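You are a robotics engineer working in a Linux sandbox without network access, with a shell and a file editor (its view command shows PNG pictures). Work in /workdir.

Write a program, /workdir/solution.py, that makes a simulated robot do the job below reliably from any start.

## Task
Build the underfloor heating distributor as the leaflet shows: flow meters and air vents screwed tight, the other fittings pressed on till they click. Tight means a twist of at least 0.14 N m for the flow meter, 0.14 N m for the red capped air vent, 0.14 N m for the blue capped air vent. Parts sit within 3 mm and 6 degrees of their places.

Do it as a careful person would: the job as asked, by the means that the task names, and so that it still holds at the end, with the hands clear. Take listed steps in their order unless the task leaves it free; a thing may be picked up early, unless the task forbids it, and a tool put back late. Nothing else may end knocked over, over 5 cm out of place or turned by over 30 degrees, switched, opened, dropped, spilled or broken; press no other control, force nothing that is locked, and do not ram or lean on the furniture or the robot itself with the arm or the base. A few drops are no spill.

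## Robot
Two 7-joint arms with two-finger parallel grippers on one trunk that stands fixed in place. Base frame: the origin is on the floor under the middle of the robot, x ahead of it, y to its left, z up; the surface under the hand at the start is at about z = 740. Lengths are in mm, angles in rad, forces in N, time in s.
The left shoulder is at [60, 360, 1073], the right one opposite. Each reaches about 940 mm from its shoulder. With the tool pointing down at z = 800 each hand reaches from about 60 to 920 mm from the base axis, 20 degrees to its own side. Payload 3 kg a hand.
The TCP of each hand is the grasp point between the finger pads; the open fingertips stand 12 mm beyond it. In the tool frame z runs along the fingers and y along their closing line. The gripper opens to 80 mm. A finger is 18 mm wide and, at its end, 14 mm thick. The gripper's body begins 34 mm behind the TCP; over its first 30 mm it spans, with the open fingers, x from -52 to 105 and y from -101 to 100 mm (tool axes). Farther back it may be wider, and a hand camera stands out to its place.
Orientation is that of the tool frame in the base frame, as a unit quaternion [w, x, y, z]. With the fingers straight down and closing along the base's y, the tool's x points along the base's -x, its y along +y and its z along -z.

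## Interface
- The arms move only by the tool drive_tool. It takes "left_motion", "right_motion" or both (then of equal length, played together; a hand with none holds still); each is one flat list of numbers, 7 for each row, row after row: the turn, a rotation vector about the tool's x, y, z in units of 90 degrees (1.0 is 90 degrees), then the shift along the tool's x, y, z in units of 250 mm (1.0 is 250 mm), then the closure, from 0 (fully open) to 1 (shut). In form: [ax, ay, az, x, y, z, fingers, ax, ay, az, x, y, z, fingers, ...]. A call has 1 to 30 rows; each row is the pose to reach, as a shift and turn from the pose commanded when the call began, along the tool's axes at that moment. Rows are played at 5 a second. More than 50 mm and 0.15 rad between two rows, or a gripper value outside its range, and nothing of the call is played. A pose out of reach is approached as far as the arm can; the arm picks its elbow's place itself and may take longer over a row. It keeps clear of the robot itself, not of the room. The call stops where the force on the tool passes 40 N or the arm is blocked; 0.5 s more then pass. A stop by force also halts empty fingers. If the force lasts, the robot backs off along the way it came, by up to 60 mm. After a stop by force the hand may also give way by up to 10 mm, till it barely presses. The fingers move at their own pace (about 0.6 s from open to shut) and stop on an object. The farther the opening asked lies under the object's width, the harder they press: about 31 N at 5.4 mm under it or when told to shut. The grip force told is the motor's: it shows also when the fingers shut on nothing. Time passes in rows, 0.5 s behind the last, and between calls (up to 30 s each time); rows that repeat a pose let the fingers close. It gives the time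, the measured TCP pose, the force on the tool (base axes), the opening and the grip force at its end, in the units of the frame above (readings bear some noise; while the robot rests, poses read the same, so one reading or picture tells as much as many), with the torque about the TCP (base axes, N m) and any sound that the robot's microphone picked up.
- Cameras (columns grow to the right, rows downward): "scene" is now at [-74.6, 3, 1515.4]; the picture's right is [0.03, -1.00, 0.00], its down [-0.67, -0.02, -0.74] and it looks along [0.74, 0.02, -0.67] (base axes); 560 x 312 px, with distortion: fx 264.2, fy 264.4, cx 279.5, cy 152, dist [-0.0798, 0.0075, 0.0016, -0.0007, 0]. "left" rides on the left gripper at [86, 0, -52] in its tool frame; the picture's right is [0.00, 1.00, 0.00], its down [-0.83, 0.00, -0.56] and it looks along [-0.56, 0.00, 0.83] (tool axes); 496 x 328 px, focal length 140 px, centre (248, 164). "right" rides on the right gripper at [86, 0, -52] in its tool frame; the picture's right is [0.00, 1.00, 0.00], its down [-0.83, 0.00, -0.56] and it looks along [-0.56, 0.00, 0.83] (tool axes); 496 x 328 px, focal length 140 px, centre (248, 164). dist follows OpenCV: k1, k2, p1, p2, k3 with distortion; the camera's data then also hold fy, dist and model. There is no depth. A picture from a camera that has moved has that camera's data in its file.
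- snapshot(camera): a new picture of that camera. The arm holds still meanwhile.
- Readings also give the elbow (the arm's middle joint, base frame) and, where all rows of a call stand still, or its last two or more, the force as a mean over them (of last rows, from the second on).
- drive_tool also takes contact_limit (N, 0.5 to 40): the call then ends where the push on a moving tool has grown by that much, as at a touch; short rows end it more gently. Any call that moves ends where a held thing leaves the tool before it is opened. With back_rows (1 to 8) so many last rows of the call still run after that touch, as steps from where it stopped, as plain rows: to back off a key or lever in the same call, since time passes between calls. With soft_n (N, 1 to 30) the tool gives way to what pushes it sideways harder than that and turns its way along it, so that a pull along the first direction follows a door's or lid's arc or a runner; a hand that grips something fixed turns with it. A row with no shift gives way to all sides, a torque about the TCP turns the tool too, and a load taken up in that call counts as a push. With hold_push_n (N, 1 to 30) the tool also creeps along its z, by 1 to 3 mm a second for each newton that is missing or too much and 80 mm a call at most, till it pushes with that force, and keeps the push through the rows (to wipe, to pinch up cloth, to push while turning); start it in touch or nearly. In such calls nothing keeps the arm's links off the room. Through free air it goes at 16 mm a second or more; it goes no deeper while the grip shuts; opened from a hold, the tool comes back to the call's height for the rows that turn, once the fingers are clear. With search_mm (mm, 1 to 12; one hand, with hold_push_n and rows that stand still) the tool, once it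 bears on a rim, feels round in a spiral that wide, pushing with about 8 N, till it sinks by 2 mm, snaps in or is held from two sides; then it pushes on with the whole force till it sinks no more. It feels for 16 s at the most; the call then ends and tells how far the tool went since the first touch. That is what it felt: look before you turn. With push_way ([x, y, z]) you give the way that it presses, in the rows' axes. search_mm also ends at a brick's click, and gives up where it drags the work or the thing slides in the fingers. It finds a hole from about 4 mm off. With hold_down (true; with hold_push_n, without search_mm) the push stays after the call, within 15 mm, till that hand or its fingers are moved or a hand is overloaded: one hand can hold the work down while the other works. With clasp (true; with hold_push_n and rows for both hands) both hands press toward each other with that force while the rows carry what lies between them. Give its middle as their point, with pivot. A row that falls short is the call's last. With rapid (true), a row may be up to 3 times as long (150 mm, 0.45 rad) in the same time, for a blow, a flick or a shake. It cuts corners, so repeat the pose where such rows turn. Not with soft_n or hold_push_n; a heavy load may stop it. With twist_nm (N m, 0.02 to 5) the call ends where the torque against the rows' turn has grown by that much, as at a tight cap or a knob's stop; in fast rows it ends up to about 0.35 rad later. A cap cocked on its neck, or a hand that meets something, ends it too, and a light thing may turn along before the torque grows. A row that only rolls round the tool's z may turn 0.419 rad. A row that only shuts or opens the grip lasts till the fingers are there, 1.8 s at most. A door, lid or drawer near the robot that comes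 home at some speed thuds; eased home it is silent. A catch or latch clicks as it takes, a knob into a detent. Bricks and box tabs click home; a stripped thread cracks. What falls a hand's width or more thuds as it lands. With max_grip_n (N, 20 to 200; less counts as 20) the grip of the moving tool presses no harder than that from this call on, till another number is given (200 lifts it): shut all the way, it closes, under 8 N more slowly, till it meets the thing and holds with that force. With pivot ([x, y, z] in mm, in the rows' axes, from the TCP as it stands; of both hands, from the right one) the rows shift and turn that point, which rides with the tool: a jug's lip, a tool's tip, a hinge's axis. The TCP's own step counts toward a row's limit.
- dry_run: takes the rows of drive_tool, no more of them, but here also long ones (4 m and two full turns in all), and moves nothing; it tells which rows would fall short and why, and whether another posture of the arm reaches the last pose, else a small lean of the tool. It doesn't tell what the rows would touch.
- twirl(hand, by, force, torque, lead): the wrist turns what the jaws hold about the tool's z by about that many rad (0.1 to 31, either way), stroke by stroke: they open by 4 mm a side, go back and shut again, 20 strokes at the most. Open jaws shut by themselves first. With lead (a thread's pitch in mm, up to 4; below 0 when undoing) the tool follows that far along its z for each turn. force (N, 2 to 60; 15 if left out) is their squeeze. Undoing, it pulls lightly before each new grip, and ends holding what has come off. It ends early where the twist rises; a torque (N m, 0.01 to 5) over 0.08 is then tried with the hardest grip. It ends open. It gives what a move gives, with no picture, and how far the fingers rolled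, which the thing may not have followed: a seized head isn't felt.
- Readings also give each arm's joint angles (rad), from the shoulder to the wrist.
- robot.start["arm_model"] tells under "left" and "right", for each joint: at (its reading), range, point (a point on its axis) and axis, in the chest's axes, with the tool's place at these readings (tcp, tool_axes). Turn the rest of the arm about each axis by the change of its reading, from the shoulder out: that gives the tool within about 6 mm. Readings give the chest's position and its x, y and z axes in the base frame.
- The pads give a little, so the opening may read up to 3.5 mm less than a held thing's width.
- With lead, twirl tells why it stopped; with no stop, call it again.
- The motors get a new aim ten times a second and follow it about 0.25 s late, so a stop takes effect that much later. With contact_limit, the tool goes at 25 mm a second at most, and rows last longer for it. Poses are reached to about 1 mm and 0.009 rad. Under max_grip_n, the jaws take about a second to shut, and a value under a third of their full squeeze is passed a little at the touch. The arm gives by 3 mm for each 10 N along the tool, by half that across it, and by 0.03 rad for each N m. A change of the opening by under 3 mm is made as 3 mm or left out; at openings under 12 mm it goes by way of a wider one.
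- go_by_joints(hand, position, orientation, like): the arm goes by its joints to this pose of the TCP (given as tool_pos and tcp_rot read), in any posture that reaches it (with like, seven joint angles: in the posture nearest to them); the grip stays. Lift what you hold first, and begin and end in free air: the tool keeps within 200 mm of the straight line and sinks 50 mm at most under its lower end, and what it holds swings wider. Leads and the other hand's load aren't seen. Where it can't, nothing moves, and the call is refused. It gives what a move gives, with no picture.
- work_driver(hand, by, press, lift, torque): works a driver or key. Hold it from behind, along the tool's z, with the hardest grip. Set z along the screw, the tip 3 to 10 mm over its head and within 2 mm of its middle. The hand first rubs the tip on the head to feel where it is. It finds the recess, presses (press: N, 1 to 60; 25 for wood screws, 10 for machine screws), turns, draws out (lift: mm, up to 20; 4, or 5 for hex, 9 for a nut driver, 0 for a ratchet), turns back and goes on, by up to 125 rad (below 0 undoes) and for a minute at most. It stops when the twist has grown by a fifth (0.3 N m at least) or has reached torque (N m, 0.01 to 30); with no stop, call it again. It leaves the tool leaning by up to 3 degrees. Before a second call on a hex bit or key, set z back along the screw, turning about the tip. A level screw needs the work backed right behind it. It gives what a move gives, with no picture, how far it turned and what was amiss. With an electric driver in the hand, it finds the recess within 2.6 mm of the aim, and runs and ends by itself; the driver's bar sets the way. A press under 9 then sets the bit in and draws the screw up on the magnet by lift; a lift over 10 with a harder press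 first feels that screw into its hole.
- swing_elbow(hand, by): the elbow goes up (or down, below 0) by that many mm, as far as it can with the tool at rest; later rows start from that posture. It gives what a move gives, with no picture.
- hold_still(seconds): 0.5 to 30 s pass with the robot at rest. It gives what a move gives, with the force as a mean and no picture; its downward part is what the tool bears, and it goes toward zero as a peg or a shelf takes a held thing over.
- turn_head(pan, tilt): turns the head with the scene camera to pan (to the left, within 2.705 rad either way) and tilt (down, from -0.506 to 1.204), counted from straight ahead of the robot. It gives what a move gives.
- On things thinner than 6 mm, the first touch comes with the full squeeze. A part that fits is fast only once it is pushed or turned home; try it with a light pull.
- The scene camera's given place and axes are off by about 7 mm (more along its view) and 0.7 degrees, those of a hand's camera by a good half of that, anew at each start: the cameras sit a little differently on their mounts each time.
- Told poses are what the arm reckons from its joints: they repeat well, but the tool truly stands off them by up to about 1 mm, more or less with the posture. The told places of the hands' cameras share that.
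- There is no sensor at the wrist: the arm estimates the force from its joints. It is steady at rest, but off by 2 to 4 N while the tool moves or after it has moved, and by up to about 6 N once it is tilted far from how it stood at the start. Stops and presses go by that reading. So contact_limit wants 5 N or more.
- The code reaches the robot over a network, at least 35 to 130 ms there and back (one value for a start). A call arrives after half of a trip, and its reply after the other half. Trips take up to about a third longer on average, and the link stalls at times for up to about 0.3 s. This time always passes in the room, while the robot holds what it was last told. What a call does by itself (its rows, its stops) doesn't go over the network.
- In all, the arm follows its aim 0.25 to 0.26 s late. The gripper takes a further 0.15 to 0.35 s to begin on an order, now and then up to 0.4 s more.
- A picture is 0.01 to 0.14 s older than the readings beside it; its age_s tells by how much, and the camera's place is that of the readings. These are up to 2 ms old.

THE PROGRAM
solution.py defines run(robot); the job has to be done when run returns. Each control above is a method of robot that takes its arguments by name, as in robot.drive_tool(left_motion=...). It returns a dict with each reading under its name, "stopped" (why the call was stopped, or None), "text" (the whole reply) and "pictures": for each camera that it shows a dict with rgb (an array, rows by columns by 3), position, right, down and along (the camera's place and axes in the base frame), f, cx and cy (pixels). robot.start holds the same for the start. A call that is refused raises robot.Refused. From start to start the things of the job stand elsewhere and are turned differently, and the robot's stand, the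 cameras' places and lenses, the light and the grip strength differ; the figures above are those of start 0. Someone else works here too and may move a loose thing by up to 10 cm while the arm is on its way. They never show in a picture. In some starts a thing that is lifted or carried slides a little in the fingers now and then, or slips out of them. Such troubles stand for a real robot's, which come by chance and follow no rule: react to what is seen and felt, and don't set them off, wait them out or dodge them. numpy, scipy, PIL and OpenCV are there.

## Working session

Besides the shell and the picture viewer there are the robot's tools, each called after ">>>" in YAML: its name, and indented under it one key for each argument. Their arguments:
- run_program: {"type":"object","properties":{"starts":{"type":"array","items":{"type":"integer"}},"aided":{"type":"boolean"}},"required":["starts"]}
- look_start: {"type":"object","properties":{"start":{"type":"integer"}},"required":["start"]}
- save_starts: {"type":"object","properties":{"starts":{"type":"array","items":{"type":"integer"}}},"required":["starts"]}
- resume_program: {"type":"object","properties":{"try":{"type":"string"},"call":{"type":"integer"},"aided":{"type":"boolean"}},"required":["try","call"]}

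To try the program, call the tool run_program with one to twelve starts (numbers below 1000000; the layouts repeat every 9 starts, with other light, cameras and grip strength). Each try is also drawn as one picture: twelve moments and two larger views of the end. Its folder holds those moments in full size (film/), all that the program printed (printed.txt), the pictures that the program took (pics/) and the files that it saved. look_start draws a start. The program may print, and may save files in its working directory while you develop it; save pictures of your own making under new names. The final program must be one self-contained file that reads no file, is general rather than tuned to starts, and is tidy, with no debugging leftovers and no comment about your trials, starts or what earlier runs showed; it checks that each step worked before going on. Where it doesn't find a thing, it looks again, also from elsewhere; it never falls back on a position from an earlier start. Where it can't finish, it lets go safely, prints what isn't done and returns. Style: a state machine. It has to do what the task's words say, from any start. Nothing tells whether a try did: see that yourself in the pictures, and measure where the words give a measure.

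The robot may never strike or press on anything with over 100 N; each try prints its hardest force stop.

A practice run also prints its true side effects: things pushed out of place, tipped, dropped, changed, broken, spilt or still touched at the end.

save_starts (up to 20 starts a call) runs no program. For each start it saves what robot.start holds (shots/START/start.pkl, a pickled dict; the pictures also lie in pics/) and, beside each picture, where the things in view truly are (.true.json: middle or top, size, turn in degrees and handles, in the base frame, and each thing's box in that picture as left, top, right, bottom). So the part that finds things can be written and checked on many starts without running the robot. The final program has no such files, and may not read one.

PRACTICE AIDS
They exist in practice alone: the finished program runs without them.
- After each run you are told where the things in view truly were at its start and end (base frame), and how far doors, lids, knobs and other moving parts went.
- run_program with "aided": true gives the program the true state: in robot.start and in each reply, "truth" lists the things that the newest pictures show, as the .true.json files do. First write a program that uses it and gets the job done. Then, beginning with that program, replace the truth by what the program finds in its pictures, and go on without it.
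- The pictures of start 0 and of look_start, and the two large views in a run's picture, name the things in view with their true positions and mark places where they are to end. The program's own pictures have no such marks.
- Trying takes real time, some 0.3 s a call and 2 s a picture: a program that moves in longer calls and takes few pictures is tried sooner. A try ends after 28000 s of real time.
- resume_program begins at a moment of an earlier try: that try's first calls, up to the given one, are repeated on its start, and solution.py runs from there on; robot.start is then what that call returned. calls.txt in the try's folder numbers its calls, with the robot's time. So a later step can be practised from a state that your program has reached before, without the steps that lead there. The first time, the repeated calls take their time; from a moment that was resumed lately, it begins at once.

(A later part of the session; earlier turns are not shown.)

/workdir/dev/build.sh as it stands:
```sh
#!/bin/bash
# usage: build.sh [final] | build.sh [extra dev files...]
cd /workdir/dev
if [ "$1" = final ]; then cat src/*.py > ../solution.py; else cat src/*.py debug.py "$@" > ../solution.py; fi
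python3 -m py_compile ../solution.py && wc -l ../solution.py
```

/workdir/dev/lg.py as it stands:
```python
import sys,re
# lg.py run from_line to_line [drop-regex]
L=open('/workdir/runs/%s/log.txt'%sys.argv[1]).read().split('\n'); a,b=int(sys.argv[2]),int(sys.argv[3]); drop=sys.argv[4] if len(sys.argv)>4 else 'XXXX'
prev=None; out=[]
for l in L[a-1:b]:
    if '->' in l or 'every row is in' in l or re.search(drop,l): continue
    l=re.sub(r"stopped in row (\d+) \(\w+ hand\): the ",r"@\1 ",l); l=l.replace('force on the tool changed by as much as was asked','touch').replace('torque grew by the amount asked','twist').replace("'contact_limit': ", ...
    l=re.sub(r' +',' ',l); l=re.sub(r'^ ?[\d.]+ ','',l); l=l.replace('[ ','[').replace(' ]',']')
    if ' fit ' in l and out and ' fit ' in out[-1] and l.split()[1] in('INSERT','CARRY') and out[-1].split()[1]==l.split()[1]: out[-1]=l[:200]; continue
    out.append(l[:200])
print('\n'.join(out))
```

>>> run_program:
  starts: [56,57,58,59,60,61,62,63,64]
  aided: true

```text
start 56: the program ran to its end; ended at 890 s after 467 calls; force stops 1, the hardest at 40 N; side effects: none; picture: runs/039_start56/film.png
truly, at the start (base frame, mm): red banded manifold bar middle [930.0, 259.0, 778.0], turned -90.0 degrees; blue banded manifold bar middle [930.0, -266.0, 778.0], turned -90.0 degrees; bar clamp middle [560.0, 254.0, 747.0], turned -105.0 degrees; bar clamp middle [564.0, 329.0, 747.0], turned -60.0 degrees; bar clamp middle [689.0, -292.0, 747.0], turned -74.0 degrees; bar clamp middle [631.0, -473.0, 747.0], turned -113.0 degrees; flow meter middle [835.0, 139.0, 769.0], turned -78.0 degrees; flow meter middle [849.0, 244.0, 769.0], turned -121.0 degrees; flow meter middle [848.0, 378.0,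 769.0], turned -58.0 degrees; valve actuator middle [828.0, -186.0, 765.0], turned -123.0 degrees; valve actuator middle [738.0, -198.0, 765.0], turned -87.0 degrees; valve actuator middle [858.0, -429.0, 765.0], turned -69.0 degrees; red capped air vent middle [755.0, 198.0, 764.0], turned -126.0 degrees; blue capped air vent middle [650.0, -233.0, 764.0], turned -88.0 degrees; red dial thermometer middle [800.0, 320.0, 751.0], turned -81.0 degrees; blue dial thermometer middle [795.0, -262.0, 751.0], turned -126.0 degrees
truly, at the end (base frame, mm): red banded manifold bar middle [504.0, -25.0, 770.0], turned -90.0 degrees; blue banded manifold bar middle [710.0, -1.0, 792.0], turned -90.0 degrees; bar clamp middle [560.0, 254.0, 747.0], turned -105.0 degrees; bar clamp middle [564.0, 329.0, 747.0], turned -60.0 degrees; bar clamp middle [689.0, -292.0, 747.0], turned -74.0 degrees; bar clamp middle [631.0, -473.0, 747.0], turned -113.0 degrees; flow meter middle [583.0, 125.0, 769.0], turned -68.0 degrees; flow meter middle [542.0, -265.0, 769.0], turned -124.0 degrees; flow meter middle [806.0, 364.0, 769.0], turned -42.0 degrees; valve actuator middle [583.0, -145.0, 765.0], turned -130.0 degrees; valve actuator middle [738.0, -198.0, 765.0], turned -87.0 degrees; valve actuator middle [795.0, -437.0, 765.0], turned -72.0 degrees; red capped air vent middle [762.0, 248.0, 764.0], turned -128.0 degrees; blue capped air vent middle [650.0, -233.0, 764.0], turned -88.0 degrees; red dial thermometer middle [800.0, 320.0, 751.0], turned -81.0 degrees; blue dial thermometer middle [795.0, -262.0, 751.0], turned -126.0 degrees
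drop blue bar 5 21
CARRY: harness drop
drop red bar 2 19
CARRY: harness drop
LAY: the right hand was stopped on its way
CARRY: the left arm falls short
Giving up: too many tries have failed.
Not fitted: red bar, clamp, clamp, clamp, clamp, flow meter, flow meter, flow meter, actuator, actuator, actuator, blue vent, red vent, red thermometer, blue thermometer, red wheel, blue wheel.
robot 890 s, real 788 s, 467 calls, 154 pictures

start 57: the program ran to its end; ended at 314 s after 152 calls; force stops 0; side effects: none; picture: runs/039_start57/film.png
truly, at the start (base frame, mm): red banded manifold bar middle [930.0, 359.0, 778.0], turned -90.0 degrees; blue banded manifold bar middle [930.0, -166.0, 778.0], turned -90.0 degrees; bar clamp middle [603.0, 346.0, 747.0], turned -96.0 degrees; bar clamp middle [619.0, 510.0, 747.0], turned -128.0 degrees; bar clamp middle [670.0, -271.0, 747.0], turned -117.0 degrees; bar clamp middle [586.0, -233.0, 747.0], turned -111.0 degrees; flow meter middle [779.0, 284.0, 769.0], turned -128.0 degrees; flow meter middle [859.0, 424.0, 769.0], turned -93.0 degrees; flow meter middle [857.0, 494.0, 769.0], turned -92.0 degrees; valve actuator middle [824.0, -140.0, 765.0], turned -105.0 degrees; valve actuator middle [764.0, -112.0, 765.0], turned -85.0 degrees; valve actuator middle [833.0, -206.0, 765.0], turned -116.0 degrees; red capped air vent middle [822.0, 215.0, 764.0], turned -112.0 degrees; blue capped air vent middle [692.0, -182.0, 764.0], turned -65.0 degrees; red dial thermometer middle [700.0, 393.0, 751.0], turned -84.0 degrees; blue dial thermometer middle [758.0, -223.0, 751.0], turned -122.0 degrees
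truly, at the end (base frame, mm): red banded manifold bar middle [930.0, 359.0, 778.0], turned -90.0 degrees; blue banded manifold bar middle [870.0, -196.0, 760.0], turned -90.0 degrees; bar clamp middle [603.0, 346.0, 747.0], turned -96.0 degrees; bar clamp middle [619.0, 510.0, 747.0], turned -128.0 degrees; bar clamp middle [670.0, -271.0, 747.0], turned -117.0 degrees; bar clamp middle [586.0, -233.0, 747.0], turned -111.0 degrees; flow meter middle [583.0, 256.0, 769.0], turned -132.0 degrees; flow meter middle [859.0, 424.0, 769.0], turned -93.0 degrees; flow meter middle [857.0, 494.0, 769.0], turned -92.0 degrees; valve actuator middle [584.0, -45.0, 765.0], turned -108.0 degrees; valve actuator middle [764.0, -112.0, 765.0], turned -85.0 degrees; valve actuator middle [584.0, -134.0, 765.0], turned -113.0 degrees; red capped air vent middle [584.0, 166.0, 764.0], turned -88.0 degrees; blue capped air vent middle [692.0, -182.0, 764.0], turned -65.0 degrees; red dial thermometer middle [700.0, 393.0, 751.0], turned -84.0 degrees; blue dial thermometer middle [758.0, -223.0, 751.0], turned -122.0 degrees
drop blue bar 2 21
CARRY: harness drop
PICK: the blue bar has been moved
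Giving up: the blue bar is nowhere to be seen.
Not fitted: blue bar, red bar, clamp, clamp, clamp, clamp, flow meter, flow meter, flow meter, actuator, actuator, actuator, blue vent, red vent, red thermometer, blue thermometer, red wheel, blue wheel.
robot 314 s, real 324 s, 152 calls, 57 pictures

start 58: the program ran to its end; ended at 468 s after 251 calls; force stops 0; side effects: none; picture: runs/039_start58/film.png
truly, at the start (base frame, mm): red banded manifold bar middle [930.0, 258.0, 778.0], turned -90.0 degrees; blue banded manifold bar middle [930.0, -267.0, 778.0], turned -90.0 degrees; bar clamp middle [693.0, 241.0, 747.0], turned -122.0 degrees; bar clamp middle [655.0, 434.0, 747.0], turned -52.0 degrees; bar clamp middle [579.0, -348.0, 747.0], turned -97.0 degrees; bar clamp middle [748.0, -493.0, 747.0], turned -92.0 degrees; flow meter middle [774.0, 130.0, 769.0], turned -94.0 degrees; flow meter middle [799.0, 226.0, 769.0], turned -103.0 degrees; flow meter middle [836.0, 350.0, 769.0], turned -71.0 degrees; valve actuator middle [775.0, -258.0, 765.0], turned -103.0 degrees; valve actuator middle [839.0, -257.0, 765.0], turned -92.0 degrees; valve actuator middle [860.0, -363.0, 765.0], turned -75.0 degrees; red capped air vent middle [718.0, 168.0, 764.0], turned -60.0 degrees; blue capped air vent middle [753.0, -177.0, 764.0], turned -114.0 degrees; red dial thermometer middle [705.0, 305.0, 751.0], turned -86.0 degrees; blue dial thermometer middle [698.0, -322.0, 751.0], turned -120.0 degrees
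truly, at the end (base frame, mm): red banded manifold bar middle [930.0, 258.0, 778.0], turned -90.0 degrees; blue banded manifold bar middle [504.0, -145.0, 770.0], turned 75.0 degrees; bar clamp middle [693.0, 241.0, 747.0], turned -122.0 degrees; bar clamp middle [655.0, 434.0, 747.0], turned -52.0 degrees; bar clamp middle [579.0, -348.0, 747.0], turned -97.0 degrees; bar clamp middle [748.0, -493.0, 747.0], turned -92.0 degrees; flow meter middle [583.0, 35.0, 769.0], turned -94.0 degrees; flow meter middle [799.0, 226.0, 769.0], turned -103.0 degrees; flow meter middle [836.0, 350.0, 769.0], turned -71.0 degrees; valve actuator middle [545.0, -266.0, 765.0], turned -105.0 degrees; valve actuator middle [584.0, -84.0, 765.0], turned -92.0 degrees; valve actuator middle [585.0, -445.0, 765.0], turned -79.0 degrees; red capped air vent middle [655.0, 176.0, 754.0], turned -15.0 degrees; blue capped air vent middle [583.0, -175.0, 764.0], turned -117.0 degrees; red dial thermometer middle [705.0, 305.0, 751.0], turned -86.0 degrees; blue dial thermometer middle [698.0, -322.0, 751.0], turned -120.0 degrees
drop blue bar 2 21
CARRY: harness drop
LAY: the blue bar is not to be made out between the fingers
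Giving up: the blue bar is nowhere to be seen.
Not fitted: blue bar, red bar, clamp, clamp, clamp, clamp, flow meter, flow meter, flow meter, actuator, actuator, actuator, blue vent, red vent, red thermometer, blue thermometer, red wheel, blue wheel.
robot 468 s, real 465 s, 251 calls, 83 pictures

start 59: the program ran to its end; ended at 497 s after 234 calls; force stops 0; side effects: none; picture: runs/039_start59/film.png
truly, at the start (base frame, mm): red banded manifold bar middle [930.0, 258.0, 778.0], turned -90.0 degrees; blue banded manifold bar middle [930.0, -267.0, 778.0], turned -90.0 degrees; bar clamp middle [742.0, 324.0, 747.0], turned -109.0 degrees; bar clamp middle [566.0, 419.0, 747.0], turned -61.0 degrees; bar clamp middle [783.0, -399.0, 747.0], turned -89.0 degrees; bar clamp middle [701.0, -395.0, 747.0], turned -80.0 degrees; flow meter middle [790.0, 252.0, 769.0], turned -107.0 degrees; flow meter middle [730.0, 264.0, 769.0], turned -115.0 degrees; flow meter middle [844.0, 387.0, 769.0], turned -98.0 degrees; valve actuator middle [825.0, -209.0, 765.0], turned -83.0 degrees; valve actuator middle [855.0, -295.0, 765.0], turned -77.0 degrees; valve actuator middle [848.0, -357.0, 765.0], turned -98.0 degrees; red capped air vent middle [770.0, 170.0, 764.0], turned -123.0 degrees; blue capped air vent middle [702.0, -276.0, 764.0], turned -104.0 degrees; red dial thermometer middle [824.0, 323.0, 751.0], turned -114.0 degrees; blue dial thermometer middle [639.0, -331.0, 751.0], turned -110.0 degrees
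truly, at the end (base frame, mm): red banded manifold bar middle [850.0, 160.0, 762.0], turned -70.0 degrees; blue banded manifold bar middle [710.0, -1.0, 792.0], turned -90.0 degrees; bar clamp middle [724.0, 326.0, 747.0], turned -107.0 degrees; bar clamp middle [566.0, 419.0, 747.0], turned -61.0 degrees; bar clamp middle [776.0, -395.0, 747.0], turned -92.0 degrees; bar clamp middle [718.0, -331.0, 747.0], turned -69.0 degrees; flow meter middle [788.0, 252.0, 769.0], turned -106.0 degrees; flow meter middle [730.0, 264.0, 769.0], turned -115.0 degrees; flow meter middle [844.0, 387.0, 769.0], turned -98.0 degrees; valve actuator middle [825.0, -209.0, 765.0], turned -83.0 degrees; valve actuator middle [583.0, -235.0, 765.0], turned -78.0 degrees; valve actuator middle [584.0, -415.0, 765.0], turned -110.0 degrees; red capped air vent middle [585.0, 124.0, 764.0], turned -128.0 degrees; blue capped air vent middle [702.0, -276.0, 764.0], turned -104.0 degrees; red dial thermometer middle [765.0, 306.0, 751.0], turned -148.0 degrees; blue dial thermometer middle [639.0, -331.0, 751.0], turned -110.0 degrees
drop blue bar 4 21
CARRY: harness drop
drop red bar 11 19
CARRY: harness drop
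Giving up: no way to take the red bar to its place.
Not fitted: red bar, clamp, clamp, clamp, clamp, flow meter, flow meter, flow meter, actuator, actuator, actuator, blue vent, red vent, red thermometer, blue thermometer, red wheel, blue wheel.
robot 497 s, real 441 s, 234 calls, 80 pictures

start 60: the program ran to its end; ended at 809 s after 408 calls; force stops 3, the hardest at 40 N; side effects: none; picture: runs/039_start60/film.png
truly, at the start (base frame, mm): red banded manifold bar middle [930.0, 258.0, 778.0], turned -90.0 degrees; blue banded manifold bar middle [930.0, -267.0, 778.0], turned -90.0 degrees; bar clamp middle [764.0, 291.0, 747.0], turned -62.0 degrees; bar clamp middle [582.0, 432.0, 747.0], turned -127.0 degrees; bar clamp middle [580.0, -295.0, 747.0], turned -69.0 degrees; bar clamp middle [578.0, -406.0, 747.0], turned -124.0 degrees; flow meter middle [767.0, 219.0, 769.0], turned -110.0 degrees; flow meter middle [858.0, 240.0, 769.0], turned -117.0 degrees; flow meter middle [834.0, 345.0, 769.0], turned -95.0 degrees; valve actuator middle [845.0, -200.0, 765.0], turned -102.0 degrees; valve actuator middle [851.0, -265.0, 765.0], turned -65.0 degrees; valve actuator middle [845.0, -428.0, 765.0], turned -97.0 degrees; red capped air vent middle [638.0, 108.0, 764.0], turned -112.0 degrees; blue capped air vent middle [686.0, -231.0, 764.0], turned -82.0 degrees; red dial thermometer middle [683.0, 310.0, 751.0], turned -118.0 degrees; blue dial thermometer middle [801.0, -346.0, 751.0], turned -85.0 degrees
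truly, at the end (base frame, mm): red banded manifold bar middle [502.0, 86.0, 770.0], turned -90.0 degrees; blue banded manifold bar middle [710.0, -1.0, 792.0], turned -90.0 degrees; bar clamp middle [764.0, 291.0, 747.0], turned -62.0 degrees; bar clamp middle [582.0, 432.0, 747.0], turned -127.0 degrees; bar clamp middle [580.0, -295.0, 747.0], turned -69.0 degrees; bar clamp middle [578.0, -406.0, 747.0], turned -124.0 degrees; flow meter middle [767.0, 219.0, 769.0], turned -110.0 degrees; flow meter middle [584.0, 185.0, 769.0], turned -107.0 degrees; flow meter middle [834.0, 345.0, 769.0], turned -95.0 degrees; valve actuator middle [584.0, -145.0, 765.0], turned -112.0 degrees; valve actuator middle [583.0, -56.0, 765.0], turned -64.0 degrees; valve actuator middle [813.0, -430.0, 765.0], turned -82.0 degrees; red capped air vent middle [638.0, 108.0, 764.0], turned -112.0 degrees; blue capped air vent middle [580.0, -212.0, 764.0], turned -62.0 degrees; red dial thermometer middle [683.0, 310.0, 751.0], turned -118.0 degrees; blue dial thermometer middle [801.0, -346.0, 751.0], turned -85.0 degrees
drop blue bar 3 21
CARRY: harness drop
CARRY: the blue bar slipped out of the fingers
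drop red bar 5 25
CARRY: harness drop
CARRY: the red bar slipped out of the fingers
CARRY: the red bar slipped out of the fingers
CARRY: the red bar slipped out of the fingers
Giving up: too many tries have failed.
Not fitted: red bar, clamp, clamp, clamp, clamp, flow meter, flow meter, flow meter, actuator, actuator, actuator, blue vent, red vent, red thermometer, blue thermometer, red wheel, blue wheel.
robot 809 s, real 781 s, 408 calls, 137 pictures

start 61: the program ran to its end; ended at 410 s after 175 calls; force stops 0; side effects: none; picture: runs/039_start61/film.png
truly, at the start (base frame, mm): red banded manifold bar middle [930.0, 259.0, 778.0], turned -90.0 degrees; blue banded manifold bar middle [930.0, -266.0, 778.0], turned -90.0 degrees; bar clamp middle [678.0, 255.0, 747.0], turned -105.0 degrees; bar clamp middle [560.0, 316.0, 747.0], turned -100.0 degrees; bar clamp middle [664.0, -356.0, 747.0], turned -87.0 degrees; bar clamp middle [692.0, -463.0, 747.0], turned -107.0 degrees; flow meter middle [785.0, 198.0, 769.0], turned -87.0 degrees; flow meter middle [839.0, 266.0, 769.0], turned -88.0 degrees; flow meter middle [837.0, 430.0, 769.0], turned -113.0 degrees; valve actuator middle [832.0, -166.0, 765.0], turned -94.0 degrees; valve actuator middle [732.0, -239.0, 765.0], turned -126.0 degrees; valve actuator middle [844.0, -259.0, 765.0], turned -117.0 degrees; red capped air vent middle [726.0, 188.0, 764.0], turned -121.0 degrees; blue capped air vent middle [662.0, -228.0, 764.0], turned -115.0 degrees; red dial thermometer middle [781.0, 317.0, 751.0], turned -105.0 degrees; blue dial thermometer middle [777.0, -330.0, 751.0], turned -106.0 degrees
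truly, at the end (base frame, mm): red banded manifold bar middle [930.0, 259.0, 778.0], turned -90.0 degrees; blue banded manifold bar middle [872.0, -293.0, 760.0], turned -90.0 degrees; bar clamp middle [678.0, 255.0, 747.0], turned -105.0 degrees; bar clamp middle [560.0, 316.0, 747.0], turned -100.0 degrees; bar clamp middle [664.0, -356.0, 747.0], turned -87.0 degrees; bar clamp middle [692.0, -463.0, 747.0], turned -107.0 degrees; flow meter middle [785.0, 198.0, 769.0], turned -87.0 degrees; flow meter middle [839.0, 266.0, 769.0], turned -88.0 degrees; flow meter middle [837.0, 430.0, 769.0], turned -113.0 degrees; valve actuator middle [582.0, -143.0, 765.0], turned -107.0 degrees; valve actuator middle [732.0, -239.0, 765.0], turned -126.0 degrees; valve actuator middle [583.0, -264.0, 765.0], turned -122.0 degrees; red capped air vent middle [583.0, 126.0, 764.0], turned -124.0 degrees; blue capped air vent middle [655.0, -293.0, 764.0], turned -113.0 degrees; red dial thermometer middle [781.0, 317.0, 751.0], turned -105.0 degrees; blue dial thermometer middle [777.0, -330.0, 751.0], turned -106.0 degrees
drop blue bar 4 22
CARRY: harness drop
PICK: the blue bar has been moved
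Giving up: the blue bar is nowhere to be seen.
Not fitted: blue bar, red bar, clamp, clamp, clamp, clamp, flow meter, flow meter, flow meter, actuator, actuator, actuator, blue vent, red vent, red thermometer, blue thermometer, red wheel, blue wheel.
robot 410 s, real 441 s, 175 calls, 66 pictures

start 62: the program ran to its end; ended at 296 s after 135 calls; force stops 0; side effects: none; picture: runs/039_start62/film.png
truly, at the start (base frame, mm): red banded manifold bar middle [930.0, 259.0, 778.0], turned -90.0 degrees; blue banded manifold bar middle [930.0, -266.0, 778.0], turned -90.0 degrees; bar clamp middle [569.0, 225.0, 747.0], turned -102.0 degrees; bar clamp middle [817.0, 460.0, 747.0], turned -93.0 degrees; bar clamp middle [568.0, -323.0, 747.0], turned -70.0 degrees; bar clamp middle [653.0, -423.0, 747.0], turned -96.0 degrees; flow meter middle [818.0, 161.0, 769.0], turned -94.0 degrees; flow meter middle [835.0, 232.0, 769.0], turned -86.0 degrees; flow meter middle [847.0, 401.0, 769.0], turned -98.0 degrees; valve actuator middle [787.0, -183.0, 765.0], turned -91.0 degrees; valve actuator middle [815.0, -255.0, 765.0], turned -72.0 degrees; valve actuator middle [837.0, -432.0, 765.0], turned -69.0 degrees; red capped air vent middle [734.0, 199.0, 764.0], turned -97.0 degrees; blue capped air vent middle [693.0, -243.0, 764.0], turned -90.0 degrees; red dial thermometer middle [853.0, 289.0, 751.0], turned -61.0 degrees; blue dial thermometer middle [772.0, -330.0, 751.0], turned -102.0 degrees
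truly, at the end (base frame, mm): red banded manifold bar middle [930.0, 259.0, 778.0], turned -90.0 degrees; blue banded manifold bar middle [807.0, -165.0, 832.0], turned -89.0 degrees; bar clamp middle [569.0, 225.0, 747.0], turned -102.0 degrees; bar clamp middle [817.0, 460.0, 747.0], turned -93.0 degrees; bar clamp middle [568.0, -323.0, 747.0], turned -70.0 degrees; bar clamp middle [653.0, -423.0, 747.0], turned -96.0 degrees; flow meter middle [583.0, 126.0, 769.0], turned -90.0 degrees; flow meter middle [835.0, 232.0, 769.0], turned -86.0 degrees; flow meter middle [847.0, 401.0, 769.0], turned -98.0 degrees; valve actuator middle [583.0, -144.0, 765.0], turned -100.0 degrees; valve actuator middle [584.0, -235.0, 765.0], turned -73.0 degrees; valve actuator middle [837.0, -432.0, 765.0], turned -69.0 degrees; red capped air vent middle [734.0, 199.0, 764.0], turned -97.0 degrees; blue capped air vent middle [693.0, -243.0, 764.0], turned -90.0 degrees; red dial thermometer middle [853.0, 289.0, 751.0], turned -61.0 degrees; blue dial thermometer middle [772.0, -330.0, 751.0], turned -102.0 degrees
drop blue bar 11 21
CARRY: harness drop
Giving up: the blue bar is nowhere to be seen.
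Not fitted: blue bar, red bar, clamp, clamp, clamp, clamp, flow meter, flow meter, flow meter, actuator, actuator, actuator, blue vent, red vent, red thermometer, blue thermometer, red wheel, blue wheel.
robot 296 s, real 301 s, 135 calls, 52 pictures

start 63: the program ran to its end; ended at 608 s after 294 calls; force stops 1, the hardest at 40 N; side effects: none; picture: runs/039_start63/film.png
truly, at the start (base frame, mm): red banded manifold bar middle [930.0, 259.0, 778.0], turned -90.0 degrees; blue banded manifold bar middle [930.0, -266.0, 778.0], turned -90.0 degrees; bar clamp middle [566.0, 288.0, 747.0], turned -123.0 degrees; bar clamp middle [606.0, 342.0, 747.0], turned -94.0 degrees; bar clamp middle [598.0, -376.0, 747.0], turned -52.0 degrees; bar clamp middle [744.0, -387.0, 747.0], turned -95.0 degrees; flow meter middle [729.0, 215.0, 769.0], turned -76.0 degrees; flow meter middle [835.0, 234.0, 769.0], turned -120.0 degrees; flow meter middle [856.0, 338.0, 769.0], turned -126.0 degrees; valve actuator middle [847.0, -238.0, 765.0], turned -81.0 degrees; valve actuator middle [747.0, -205.0, 765.0], turned -112.0 degrees; valve actuator middle [857.0, -347.0, 765.0], turned -60.0 degrees; red capped air vent middle [764.0, 161.0, 764.0], turned -65.0 degrees; blue capped air vent middle [833.0, -166.0, 764.0], turned -117.0 degrees; red dial thermometer middle [729.0, 292.0, 751.0], turned -97.0 degrees; blue dial thermometer middle [735.0, -289.0, 751.0], turned -63.0 degrees
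truly, at the end (base frame, mm): red banded manifold bar middle [930.0, 259.0, 778.0], turned -90.0 degrees; blue banded manifold bar middle [510.0, -174.0, 760.0], turned -76.0 degrees; bar clamp middle [566.0, 288.0, 747.0], turned -123.0 degrees; bar clamp middle [606.0, 342.0, 747.0], turned -94.0 degrees; bar clamp middle [598.0, -376.0, 747.0], turned -52.0 degrees; bar clamp middle [744.0, -387.0, 747.0], turned -95.0 degrees; flow meter middle [729.0, 215.0, 769.0], turned -76.0 degrees; flow meter middle [835.0, 234.0, 769.0], turned -120.0 degrees; flow meter middle [856.0, 338.0, 769.0], turned -126.0 degrees; valve actuator middle [584.0, -265.0, 765.0], turned -83.0 degrees; valve actuator middle [747.0, -205.0, 765.0], turned -112.0 degrees; valve actuator middle [788.0, -345.0, 765.0], turned -86.0 degrees; red capped air vent middle [583.0, 126.0, 764.0], turned -72.0 degrees; blue capped air vent middle [558.0, -108.0, 764.0], turned -138.0 degrees; red dial thermometer middle [729.0, 292.0, 751.0], turned -97.0 degrees; blue dial thermometer middle [735.0, -289.0, 751.0], turned -63.0 degrees
drop blue bar 2 21
CARRY: harness drop
LAY: the blue bar is not to be made out between the fingers
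LAY: the blue bar is not to be made out between the fingers
LAY: the blue bar is not to be made out between the fingers
LAY: the blue bar is not to be made out between the fingers
LAY: the blue bar is not to be made out between the fingers
Giving up: too many tries have failed.
Not fitted: blue bar, red bar, clamp, clamp, clamp, clamp, flow meter, flow meter, flow meter, actuator, actuator, actuator, blue vent, red vent, red thermometer, blue thermometer, red wheel, blue wheel.
robot 608 s, real 600 s, 294 calls, 101 pictures

start 64: the program ran to its end; ended at 938 s after 493 calls; force stops 0; side effects: none; picture: runs/039_start64/film.png
truly, at the start (base frame, mm): red banded manifold bar middle [930.0, 258.0, 778.0], turned -90.0 degrees; blue banded manifold bar middle [930.0, -267.0, 778.0], turned -90.0 degrees; bar clamp middle [681.0, 322.0, 747.0], turned -118.0 degrees; bar clamp middle [687.0, 383.0, 747.0], turned -119.0 degrees; bar clamp middle [598.0, -257.0, 747.0], turned -86.0 degrees; bar clamp middle [596.0, -377.0, 747.0], turned -115.0 degrees; flow meter middle [724.0, 259.0, 769.0], turned -112.0 degrees; flow meter middle [860.0, 299.0, 769.0], turned -88.0 degrees; flow meter middle [841.0, 362.0, 769.0], turned -109.0 degrees; valve actuator middle [754.0, -202.0, 765.0], turned -108.0 degrees; valve actuator middle [839.0, -314.0, 765.0], turned -112.0 degrees; valve actuator middle [843.0, -381.0, 765.0], turned -66.0 degrees; red capped air vent middle [841.0, 179.0, 764.0], turned -54.0 degrees; blue capped air vent middle [676.0, -242.0, 764.0], turned -112.0 degrees; red dial thermometer middle [759.0, 330.0, 751.0], turned -90.0 degrees; blue dial thermometer middle [664.0, -300.0, 751.0], turned -83.0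 degrees
truly, at the end (base frame, mm): red banded manifold bar middle [930.0, 258.0, 778.0], turned -90.0 degrees; blue banded manifold bar middle [809.0, -306.0, 771.0], turned -82.0 degrees; bar clamp middle [681.0, 322.0, 747.0], turned -118.0 degrees; bar clamp middle [687.0, 383.0, 747.0], turned -119.0 degrees; bar clamp middle [598.0, -257.0, 747.0], turned -86.0 degrees; bar clamp middle [596.0, -377.0, 747.0], turned -115.0 degrees; flow meter middle [724.0, 259.0, 769.0], turned -112.0 degrees; flow meter middle [860.0, 299.0, 769.0], turned -88.0 degrees; flow meter middle [841.0, 362.0, 769.0], turned -109.0 degrees; valve actuator middle [754.0, -202.0, 765.0], turned -108.0 degrees; valve actuator middle [580.0, -151.0, 765.0], turned -174.0 degrees; valve actuator middle [723.0, -401.0, 765.0], turned -118.0 degrees; red capped air vent middle [584.0, 125.0, 764.0], turned -50.0 degrees; blue capped air vent middle [676.0, -242.0, 764.0], turned -112.0 degrees; red dial thermometer middle [759.0, 330.0, 751.0], turned -90.0 degrees; blue dial thermometer middle [664.0, -300.0, 751.0], turned -83.0 degrees
CARRY: the actuator slipped out of the fingers
drop blue bar 4 21
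CARRY: harness drop
CARRY: the blue bar is not to be made out between the fingers
PICK: the blue bar has been moved
CARRY: the blue bar is not to be made out between the fingers
CARRY: the blue bar is not to be made out between the fingers
CARRY: the blue bar is not to be made out between the fingers
CARRY: the blue bar is not to be made out between the fingers
CARRY: the blue bar is not to be made out between the fingers
CARRY: the blue bar is not to be made out between the fingers
CARRY: the blue bar is not to be made out between the fingers
CARRY: the blue bar is not to be made out between the fingers
CARRY: the blue bar slipped out of the fingers
CARRY: the blue bar is not to be made out between the fingers
CARRY: the blue bar is not to be made out between the fingers
INSERT: the blue bar does not go into its place
CARRY: the blue bar slipped out of the fingers
Giving up: too many tries have failed.
Not fitted: blue bar, red bar, clamp, clamp, clamp, clamp, flow meter, flow meter, flow meter, actuator, actuator, actuator, blue vent, red vent, red thermometer, blue thermometer, red wheel, blue wheel.
robot 938 s, real 860 s, 493 calls, 161 pictures
```

```bash
cd /workdir/dev; n=$(grep -n DROP ../runs/039_start57/log.txt | head -1 | cut -d: -f1); python3 lg.py 039_start57 $n 400 'dry_run' | cut -c1-175 | head -90
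```

```text
c104 CARRY DROP at row 2 of 21
c104 CARRY TROUBLE
c105 RECOVER drive r 2 [869.5 -195.8 897.8] [-77.8 -15.3 41.3] o 45.9 F [0.4, -0.2, 1.1] Tz 0.01 
c106 RECOVER drive r 4 [869.5 -195.8 897.8] [-77.8 -15.3 41.3] o 45.9 F [0.5, -0.2, 1.2] Tz 0.03 
c107 FIND drive r 26 [779.9 -274.6 909.9] [54.8 4.9 0.] o 80.1 F [1.1, -0.7, -0.6] Tz -0.04 
c108 FIND look 37
c109 FIND drive r 12 [729.8 -165.4 909.2] [-0.2 5.2 -0.2] o 80.1 F [2.0, 0.2, -0.5] Tz -0.07 
c110 FIND look 38
c111 FIND drive r 10 [769.9 -55.8 909.8] [-44.9 -0.2 0.2] o 80.1 F [-0.5, -0.1, -1.2] Tz 0.07 
c112 FIND look 39
c112 FIND fit actuator [584.7 -44.9 739.8] tilt 0.0 yaw -150.1 moved [1.3 -0.1 0.] n 30 share 0.93 2
c112 FIND fit actuator [763.4 -111.9 739.8] tilt 0.0 yaw 86.3 moved [0.2 0.3 0.] n 209 share 0.95 2
c112 FIND fit red wheel [798.6 -302.1 739.8] tilt 0.0 yaw 172.7 moved [-0.5 0.5 0.] n 90 share 0.97 1
c112 FIND fit blue vent [691.9 -182.3 739.8] tilt 0.0 yaw -95.2 moved [0.4 -0.5 0.] n 74 share 0.74 1
c112 FIND fit clamp [585.5 -231.9 739.8] tilt 0.0 yaw -23.1 moved [-0.4 0.5 0.] n 4 share 1.00 1
c112 FIND fit clamp [670. -270.2 739.8] tilt 0.0 yaw 152.7 moved [-0.7 0.2 0.] n 124 share 0.69 2
c112 FIND fit blue bar [889.1 276.2 765.8] tilt 0.0 yaw -25.3 moved [0. 0. 0.] n 32 share 0.00 1
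c112 FIND fit blue bar [822.3 176.8 765.8] tilt 0.0 yaw -22.6 moved [1.6 1.1 0.] n 263 share 0.01 2
c112 FIND fit blue bar [871.9 189. 757.8] tilt 0.0 yaw -16.5 moved [-6.6 -1.2 0.] n 323 share 0.06 2
c112 FIND fit blue bar [823.3 172. 757.8] tilt 0.0 yaw -23.1 moved [-0.3 0.4 0.] n 277 share 0.00 2
c112 FIND fit blue bar [859.3 -220.3 758.7] tilt 89.5 yaw 58.8 moved [11.1 -1.4 -12.4] n 620 share 0.50 3
c112 FIND fit blue bar [857.3 -220. 760.8] tilt 90.0 yaw 91.1 moved [-2. 0.4 0.] n 628 share 0.48 3
c112 FIND fit blue bar [827.7 -212.3 801.5] tilt 134.5 yaw 179.1 moved [-3.8 -4.3 -2.8] n 228 share 0.36 3
c112 FIND fit blue bar [806.6 114.3 884.] tilt 139.8 yaw 165.0 moved [0.2 0.6 -0.1] n 130 share 0.12 3
c113 PLAN MOVE right blue bar [857.3 -220. 760.8] tilt 90.0 yaw 91.1 pick [841.1 -196.3 764.5][0.9 15. 0.8] place [477.2 -66.5 763.2][-15. 15. 0.] ASIDE score 14.0 joints [0.6
c114 PICK drive r 14 [842.6 -242.2 827.6] [0.8 15. 0.8] o 80.1 F [-0.6, 1.8, -1.7] Tz -0.09 
c115 PICK look 40 blue banded ma [870.0, -196.0] z740.0 tilt 90 yaw -90.0
c116 PICK drive r 5 [841. -195.2 826.7] [0.8 15. 0.7] o 80.1 F [-0.1, 0.4, -0.6] Tz 0.06 
c117 PICK look 41 blue banded ma [870.0, -196.0] z740.0 tilt 90 yaw -90.0
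c117 PICK fit blue bar [857.8 -220.5 760.8] tilt 90.0 yaw 91.9 moved [0.5 -0.5 0.] n 324 share 0.51 2
c118 PICK drive r 8 {cl8.0} [841.2 -197.9 764.] [1.6 15. 0.7] o 80.1 F [0.5, -0.1, 0.8] Tz 0.05 
c119 PICK look 42 blue banded ma [870.0, -196.0] z740.0 tilt 90 yaw -90.0
c119 PICK fit blue bar [857.8 -220.8 760.8] tilt 90.0 yaw 93.3 moved [-0. -0.3 0.] n 84 share 0.01 1
c119 PICK TROUBLE
c120 RECOVER drive r 5 [841. -197.6 826.7] [1.6 15. 0.7] o 80.1 F [0.2, 0.6, 0.1] Tz 0.0 
c121 FIND drive r 12 [779.9 -307.5 910.1] [55.2 4.9 0.] o 80.1 F [-0.2, 0.0, -0.5] Tz 0.07 
c122 FIND look 43 blue banded ma [870.0, -196.0] z740.0 tilt 90 yaw -90.0
c123 FIND drive r 12 [730.7 -195.8 909.3] [-0.1 5.2 0.1] o 80.1 F [2.1, 1.0, 0.4] Tz -0.05 
c124 FIND look 44 blue banded ma [870.0, -196.0] z740.0 tilt 90 yaw -90.0
c125 FIND drive r 10 [769.1 -87.3 909.4] [-44.8 0.2 -0.4] o 80.1 F [1.3, 0.2, -1.2] Tz 0.0 
c126 FIND look 45 blue banded ma [870.0, -196.0] z740.0 tilt 90 yaw -90.0
c126 FIND fit actuator [763.5 -111.4 739.8] tilt 0.0 yaw 86.3 moved [0.2 0.9 0.] n 102 share 0.99 1
c126 FIND fit red wheel [798.4 -301.9 739.8] tilt 0.0 yaw 172.7 moved [-0.3 0.5 0.] n 90 share 0.99 1
c126 FIND fit blue vent [691.8 -182.3 739.8] tilt 0.0 yaw -95.2 moved [-0.1 -0.1 0.] n 76 share 0.78 1
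c126 FIND fit clamp [585.3 -232. 739.8] tilt 0.0 yaw -22.9 moved [-0.7 0.4 0.] n 1 share 1.00 1
c126 FIND fit clamp [670.5 -270.6 739.8] tilt 0.0 yaw 153.2 moved [0.5 -0.3 0.] n 62 share 0.84 1
c126 FIND fit blue bar [890.5 284.8 765.8] tilt 0.0 yaw -25.6 moved [0. 0. 0.] n 3 share 0.00 1
c126 FIND fit blue bar [861.4 123.2 765.8] tilt 0.0 yaw -24.9 moved [1.9 -2.6 0.] n 374 share 0.01 2
c126 FIND fit blue bar [840. -217.2 790.4] tilt 141.5 yaw 178.5 moved [5. -3.1 1.1] n 243 share 0.30 3
c126 FIND fit blue bar [802. 103.3 867.5] tilt 146.6 yaw 172.8 moved [1.4 2.8 1.] n 125 share 0.16 3
c126 FIND fit blue bar [806.2 79. 810.5] tilt 135.8 yaw -174.7 moved [-2.1 -6.3 -1.8] n 128 share 0.31 3
c127 FIND drive r 11 [559.8 -259.4 898.4] [-0.1 0.5 0.3] o 80.1 F [0.9, 1.6, -0.9] Tz -0.09 
c128 FIND look 46 blue banded ma [870.0, -196.0] z740.0 tilt 90 yaw -90.0
c129 FIND drive r 9 [760.8 -129.4 928.8] [0.1 9.8 -0.2] o 80.1 F [-0.5, -0.6, -0.4] Tz 0.11 
c130 FIND look 47 blue banded ma [870.0, -196.0] z740.0 tilt 90 yaw -90.0
c131 FIND drive r 10 [759. -401.6 919.2] [-0.4 10.2 0.6] o 80.1 F [0.3, 0.1, -1.1] Tz 0.03 
c132 FIND look 48 blue banded ma [870.0, -196.0] z740.0 tilt 90 yaw -90.0
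c133 FIND drive r 14 [719.7 -328.7 899.1] [-69.8 0.2 -0.3] o 80.1 F [0.7, -0.3, -1.4] Tz 0.04 
c134 FIND look 49 blue banded ma [870.0, -196.0] z740.0 tilt 90 yaw -90.0
c135 FIND drive r 27 [720.3 -260.9 899.4] [80. -0.2 -0.1] o 80.1 F [0.6, 0.1, -0.5] Tz -0.09 
c136 FIND look 50 blue banded ma [870.0, -196.0] z740.0 tilt 90 yaw -90.0
c137 FIND drive r 8 [559.8 -199.5 880.3] [70.1 -19.8 0.1] o 80.1 F [1.3, -1.5, -1.3] Tz -0.2 
c138 FIND look 51 blue banded ma [870.0, -196.0] z740.0 tilt 90 yaw -90.0
c138 FIND fit actuator [583.3 -134.8 739.8] tilt 0.0 yaw -179.7 moved [0. -1.5 0.] n 105 share 0.98 3
c138 FIND fit actuator [763.3 -111.7 739.8] tilt 0.0 yaw 86.3 moved [-0.1 -0.3 0.] n 206 share 0.99 2
c138 FIND fit red wheel [798.5 -302. 739.8] tilt 0.0 yaw 172.7 moved [0.1 -0.1 0.] n 180 share 0.97 2
c138 FIND fit blue thermometer [757.4 -223. 739.8] tilt 0.0 yaw 25.8 moved [-0.3 0.1 0.] n 90 share 0.78 1
c138 FIND fit blue vent [691.8 -182.6 739.8] tilt 0.0 yaw -95.2 moved [-0.1 -0.2 0.] n 148 share 0.78 3
c138 FIND fit clamp [585.8 -232.6 739.8] tilt 0.0 yaw -20.6 moved [-0.1 -0.1 0.] n 151 share 0.83 4
c138 FIND fit clamp [670.3 -270.5 739.8] tilt 0.0 yaw 153.4 moved [-0.2 0.1 0.] n 186 share 0.81 3
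c138 FIND fit blue bar [874.9 291.6 765.8] tilt 0.0 yaw -16.8 moved [-1.6 0.7 0.] n 101 share 0.08 2
c138 FIND fit blue bar [833.7 262.8 765.8] tilt 0.0 yaw 18.4 moved [-0.3 -0.1 0.] n 147 share 0.01 2
c138 FIND fit blue bar [863.7 169.7 757.8] tilt 0.0 yaw -15.3 moved [-6.5 -2.9 0.] n 566 share 0.05 4
c138 FIND fit blue bar [838.1 -217.1 789.6] tilt 138.3 yaw 178.5 moved [5.4 -2.3 -6.] n 730 share 0.23 9
c138 FIND fit blue bar [897.1 -216.9 776.7] tilt 119.4 yaw -164.0 moved [-7.1 -5.8 -2.2] n 776 share 0.27 9
c138 FIND fit blue bar [807.3 98.6 807.3] tilt 132.9 yaw -176.8 moved [-0.1 0.5 -4.3] n 211 share 0.17 8
c139 FIND drive r 15 [450.2 -479.1 950.4] [-0.3 0. -0.3] o 80.1 F [0.1, 0.9, -1.6] Tz -0.04 
c140 FIND drive l 12 [559.8 258.4 899.1] [-0.1 -0.1 -0.] o 80.1 F [1.5, 0.6, -0.1] Tz -0.16 
c141 FIND look 52 blue banded ma [870.0, -196.0] z740.0 tilt 90 yaw -90.0
c142 FIND drive l 9 [760.1 130.3 930.4] [0.1 9.9 0.1] o 80.1 F [2.0, 1.0, -1.0] Tz -0.07 
c143 FIND look 53 blue banded ma [870.0, -196.0] z740.0 tilt 90 yaw -90.0
c144 FIND drive l 10 [760.1 400.2 919.3] [-0.1 10.1 -0.1] o 80.1 F [3.1, -0.3, 0.4] Tz -0.17 
c145 FIND look 54 blue banded ma [870.0, -196.0] z740.0 tilt 90 yaw -90.0
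c146 FIND drive l 14 [720.4 330.4 900.] [70.2 -0.1 -0.1] o 80.1 F [1.3, 0.8, 0.3] Tz -0.15 
c147 FIND look 55 blue banded ma [870.0, -196.0] z740.0 tilt 90 yaw -90.0
c148 FIND drive l 27 [719.7 259.4 898.7] [-80. -0.2 0.1] o 80.1 F [1.6, 0.6, 0.9] Tz 0.05 
c149 FIND look 56 blue banded ma [870.0, -196.0] z740.0 tilt 90 yaw -90.0
c150 FIND drive l 8 [559.4 200.2 880.6] [-70.2 -19.9 -0.1] o 80.1 F [1.8, 0.6, -0.2] Tz -0.05 
c151 FIND look 57 blue banded ma [870.0, -196.0] z740.0 tilt 90 yaw -90.0
c151 FIND fit red bar [931. 336. 765.8] tilt 0.0 yaw -0.1 moved [-0.9 -0.3 0.] n 1057 share 0.80 3
```

```bash
cd /workdir/dev; cp -r src src_040; ./build.sh final; grep -n -i -E "truth|pickle|open\(|debug" ../solution.py
```

```text
1966 ../solution.py
```

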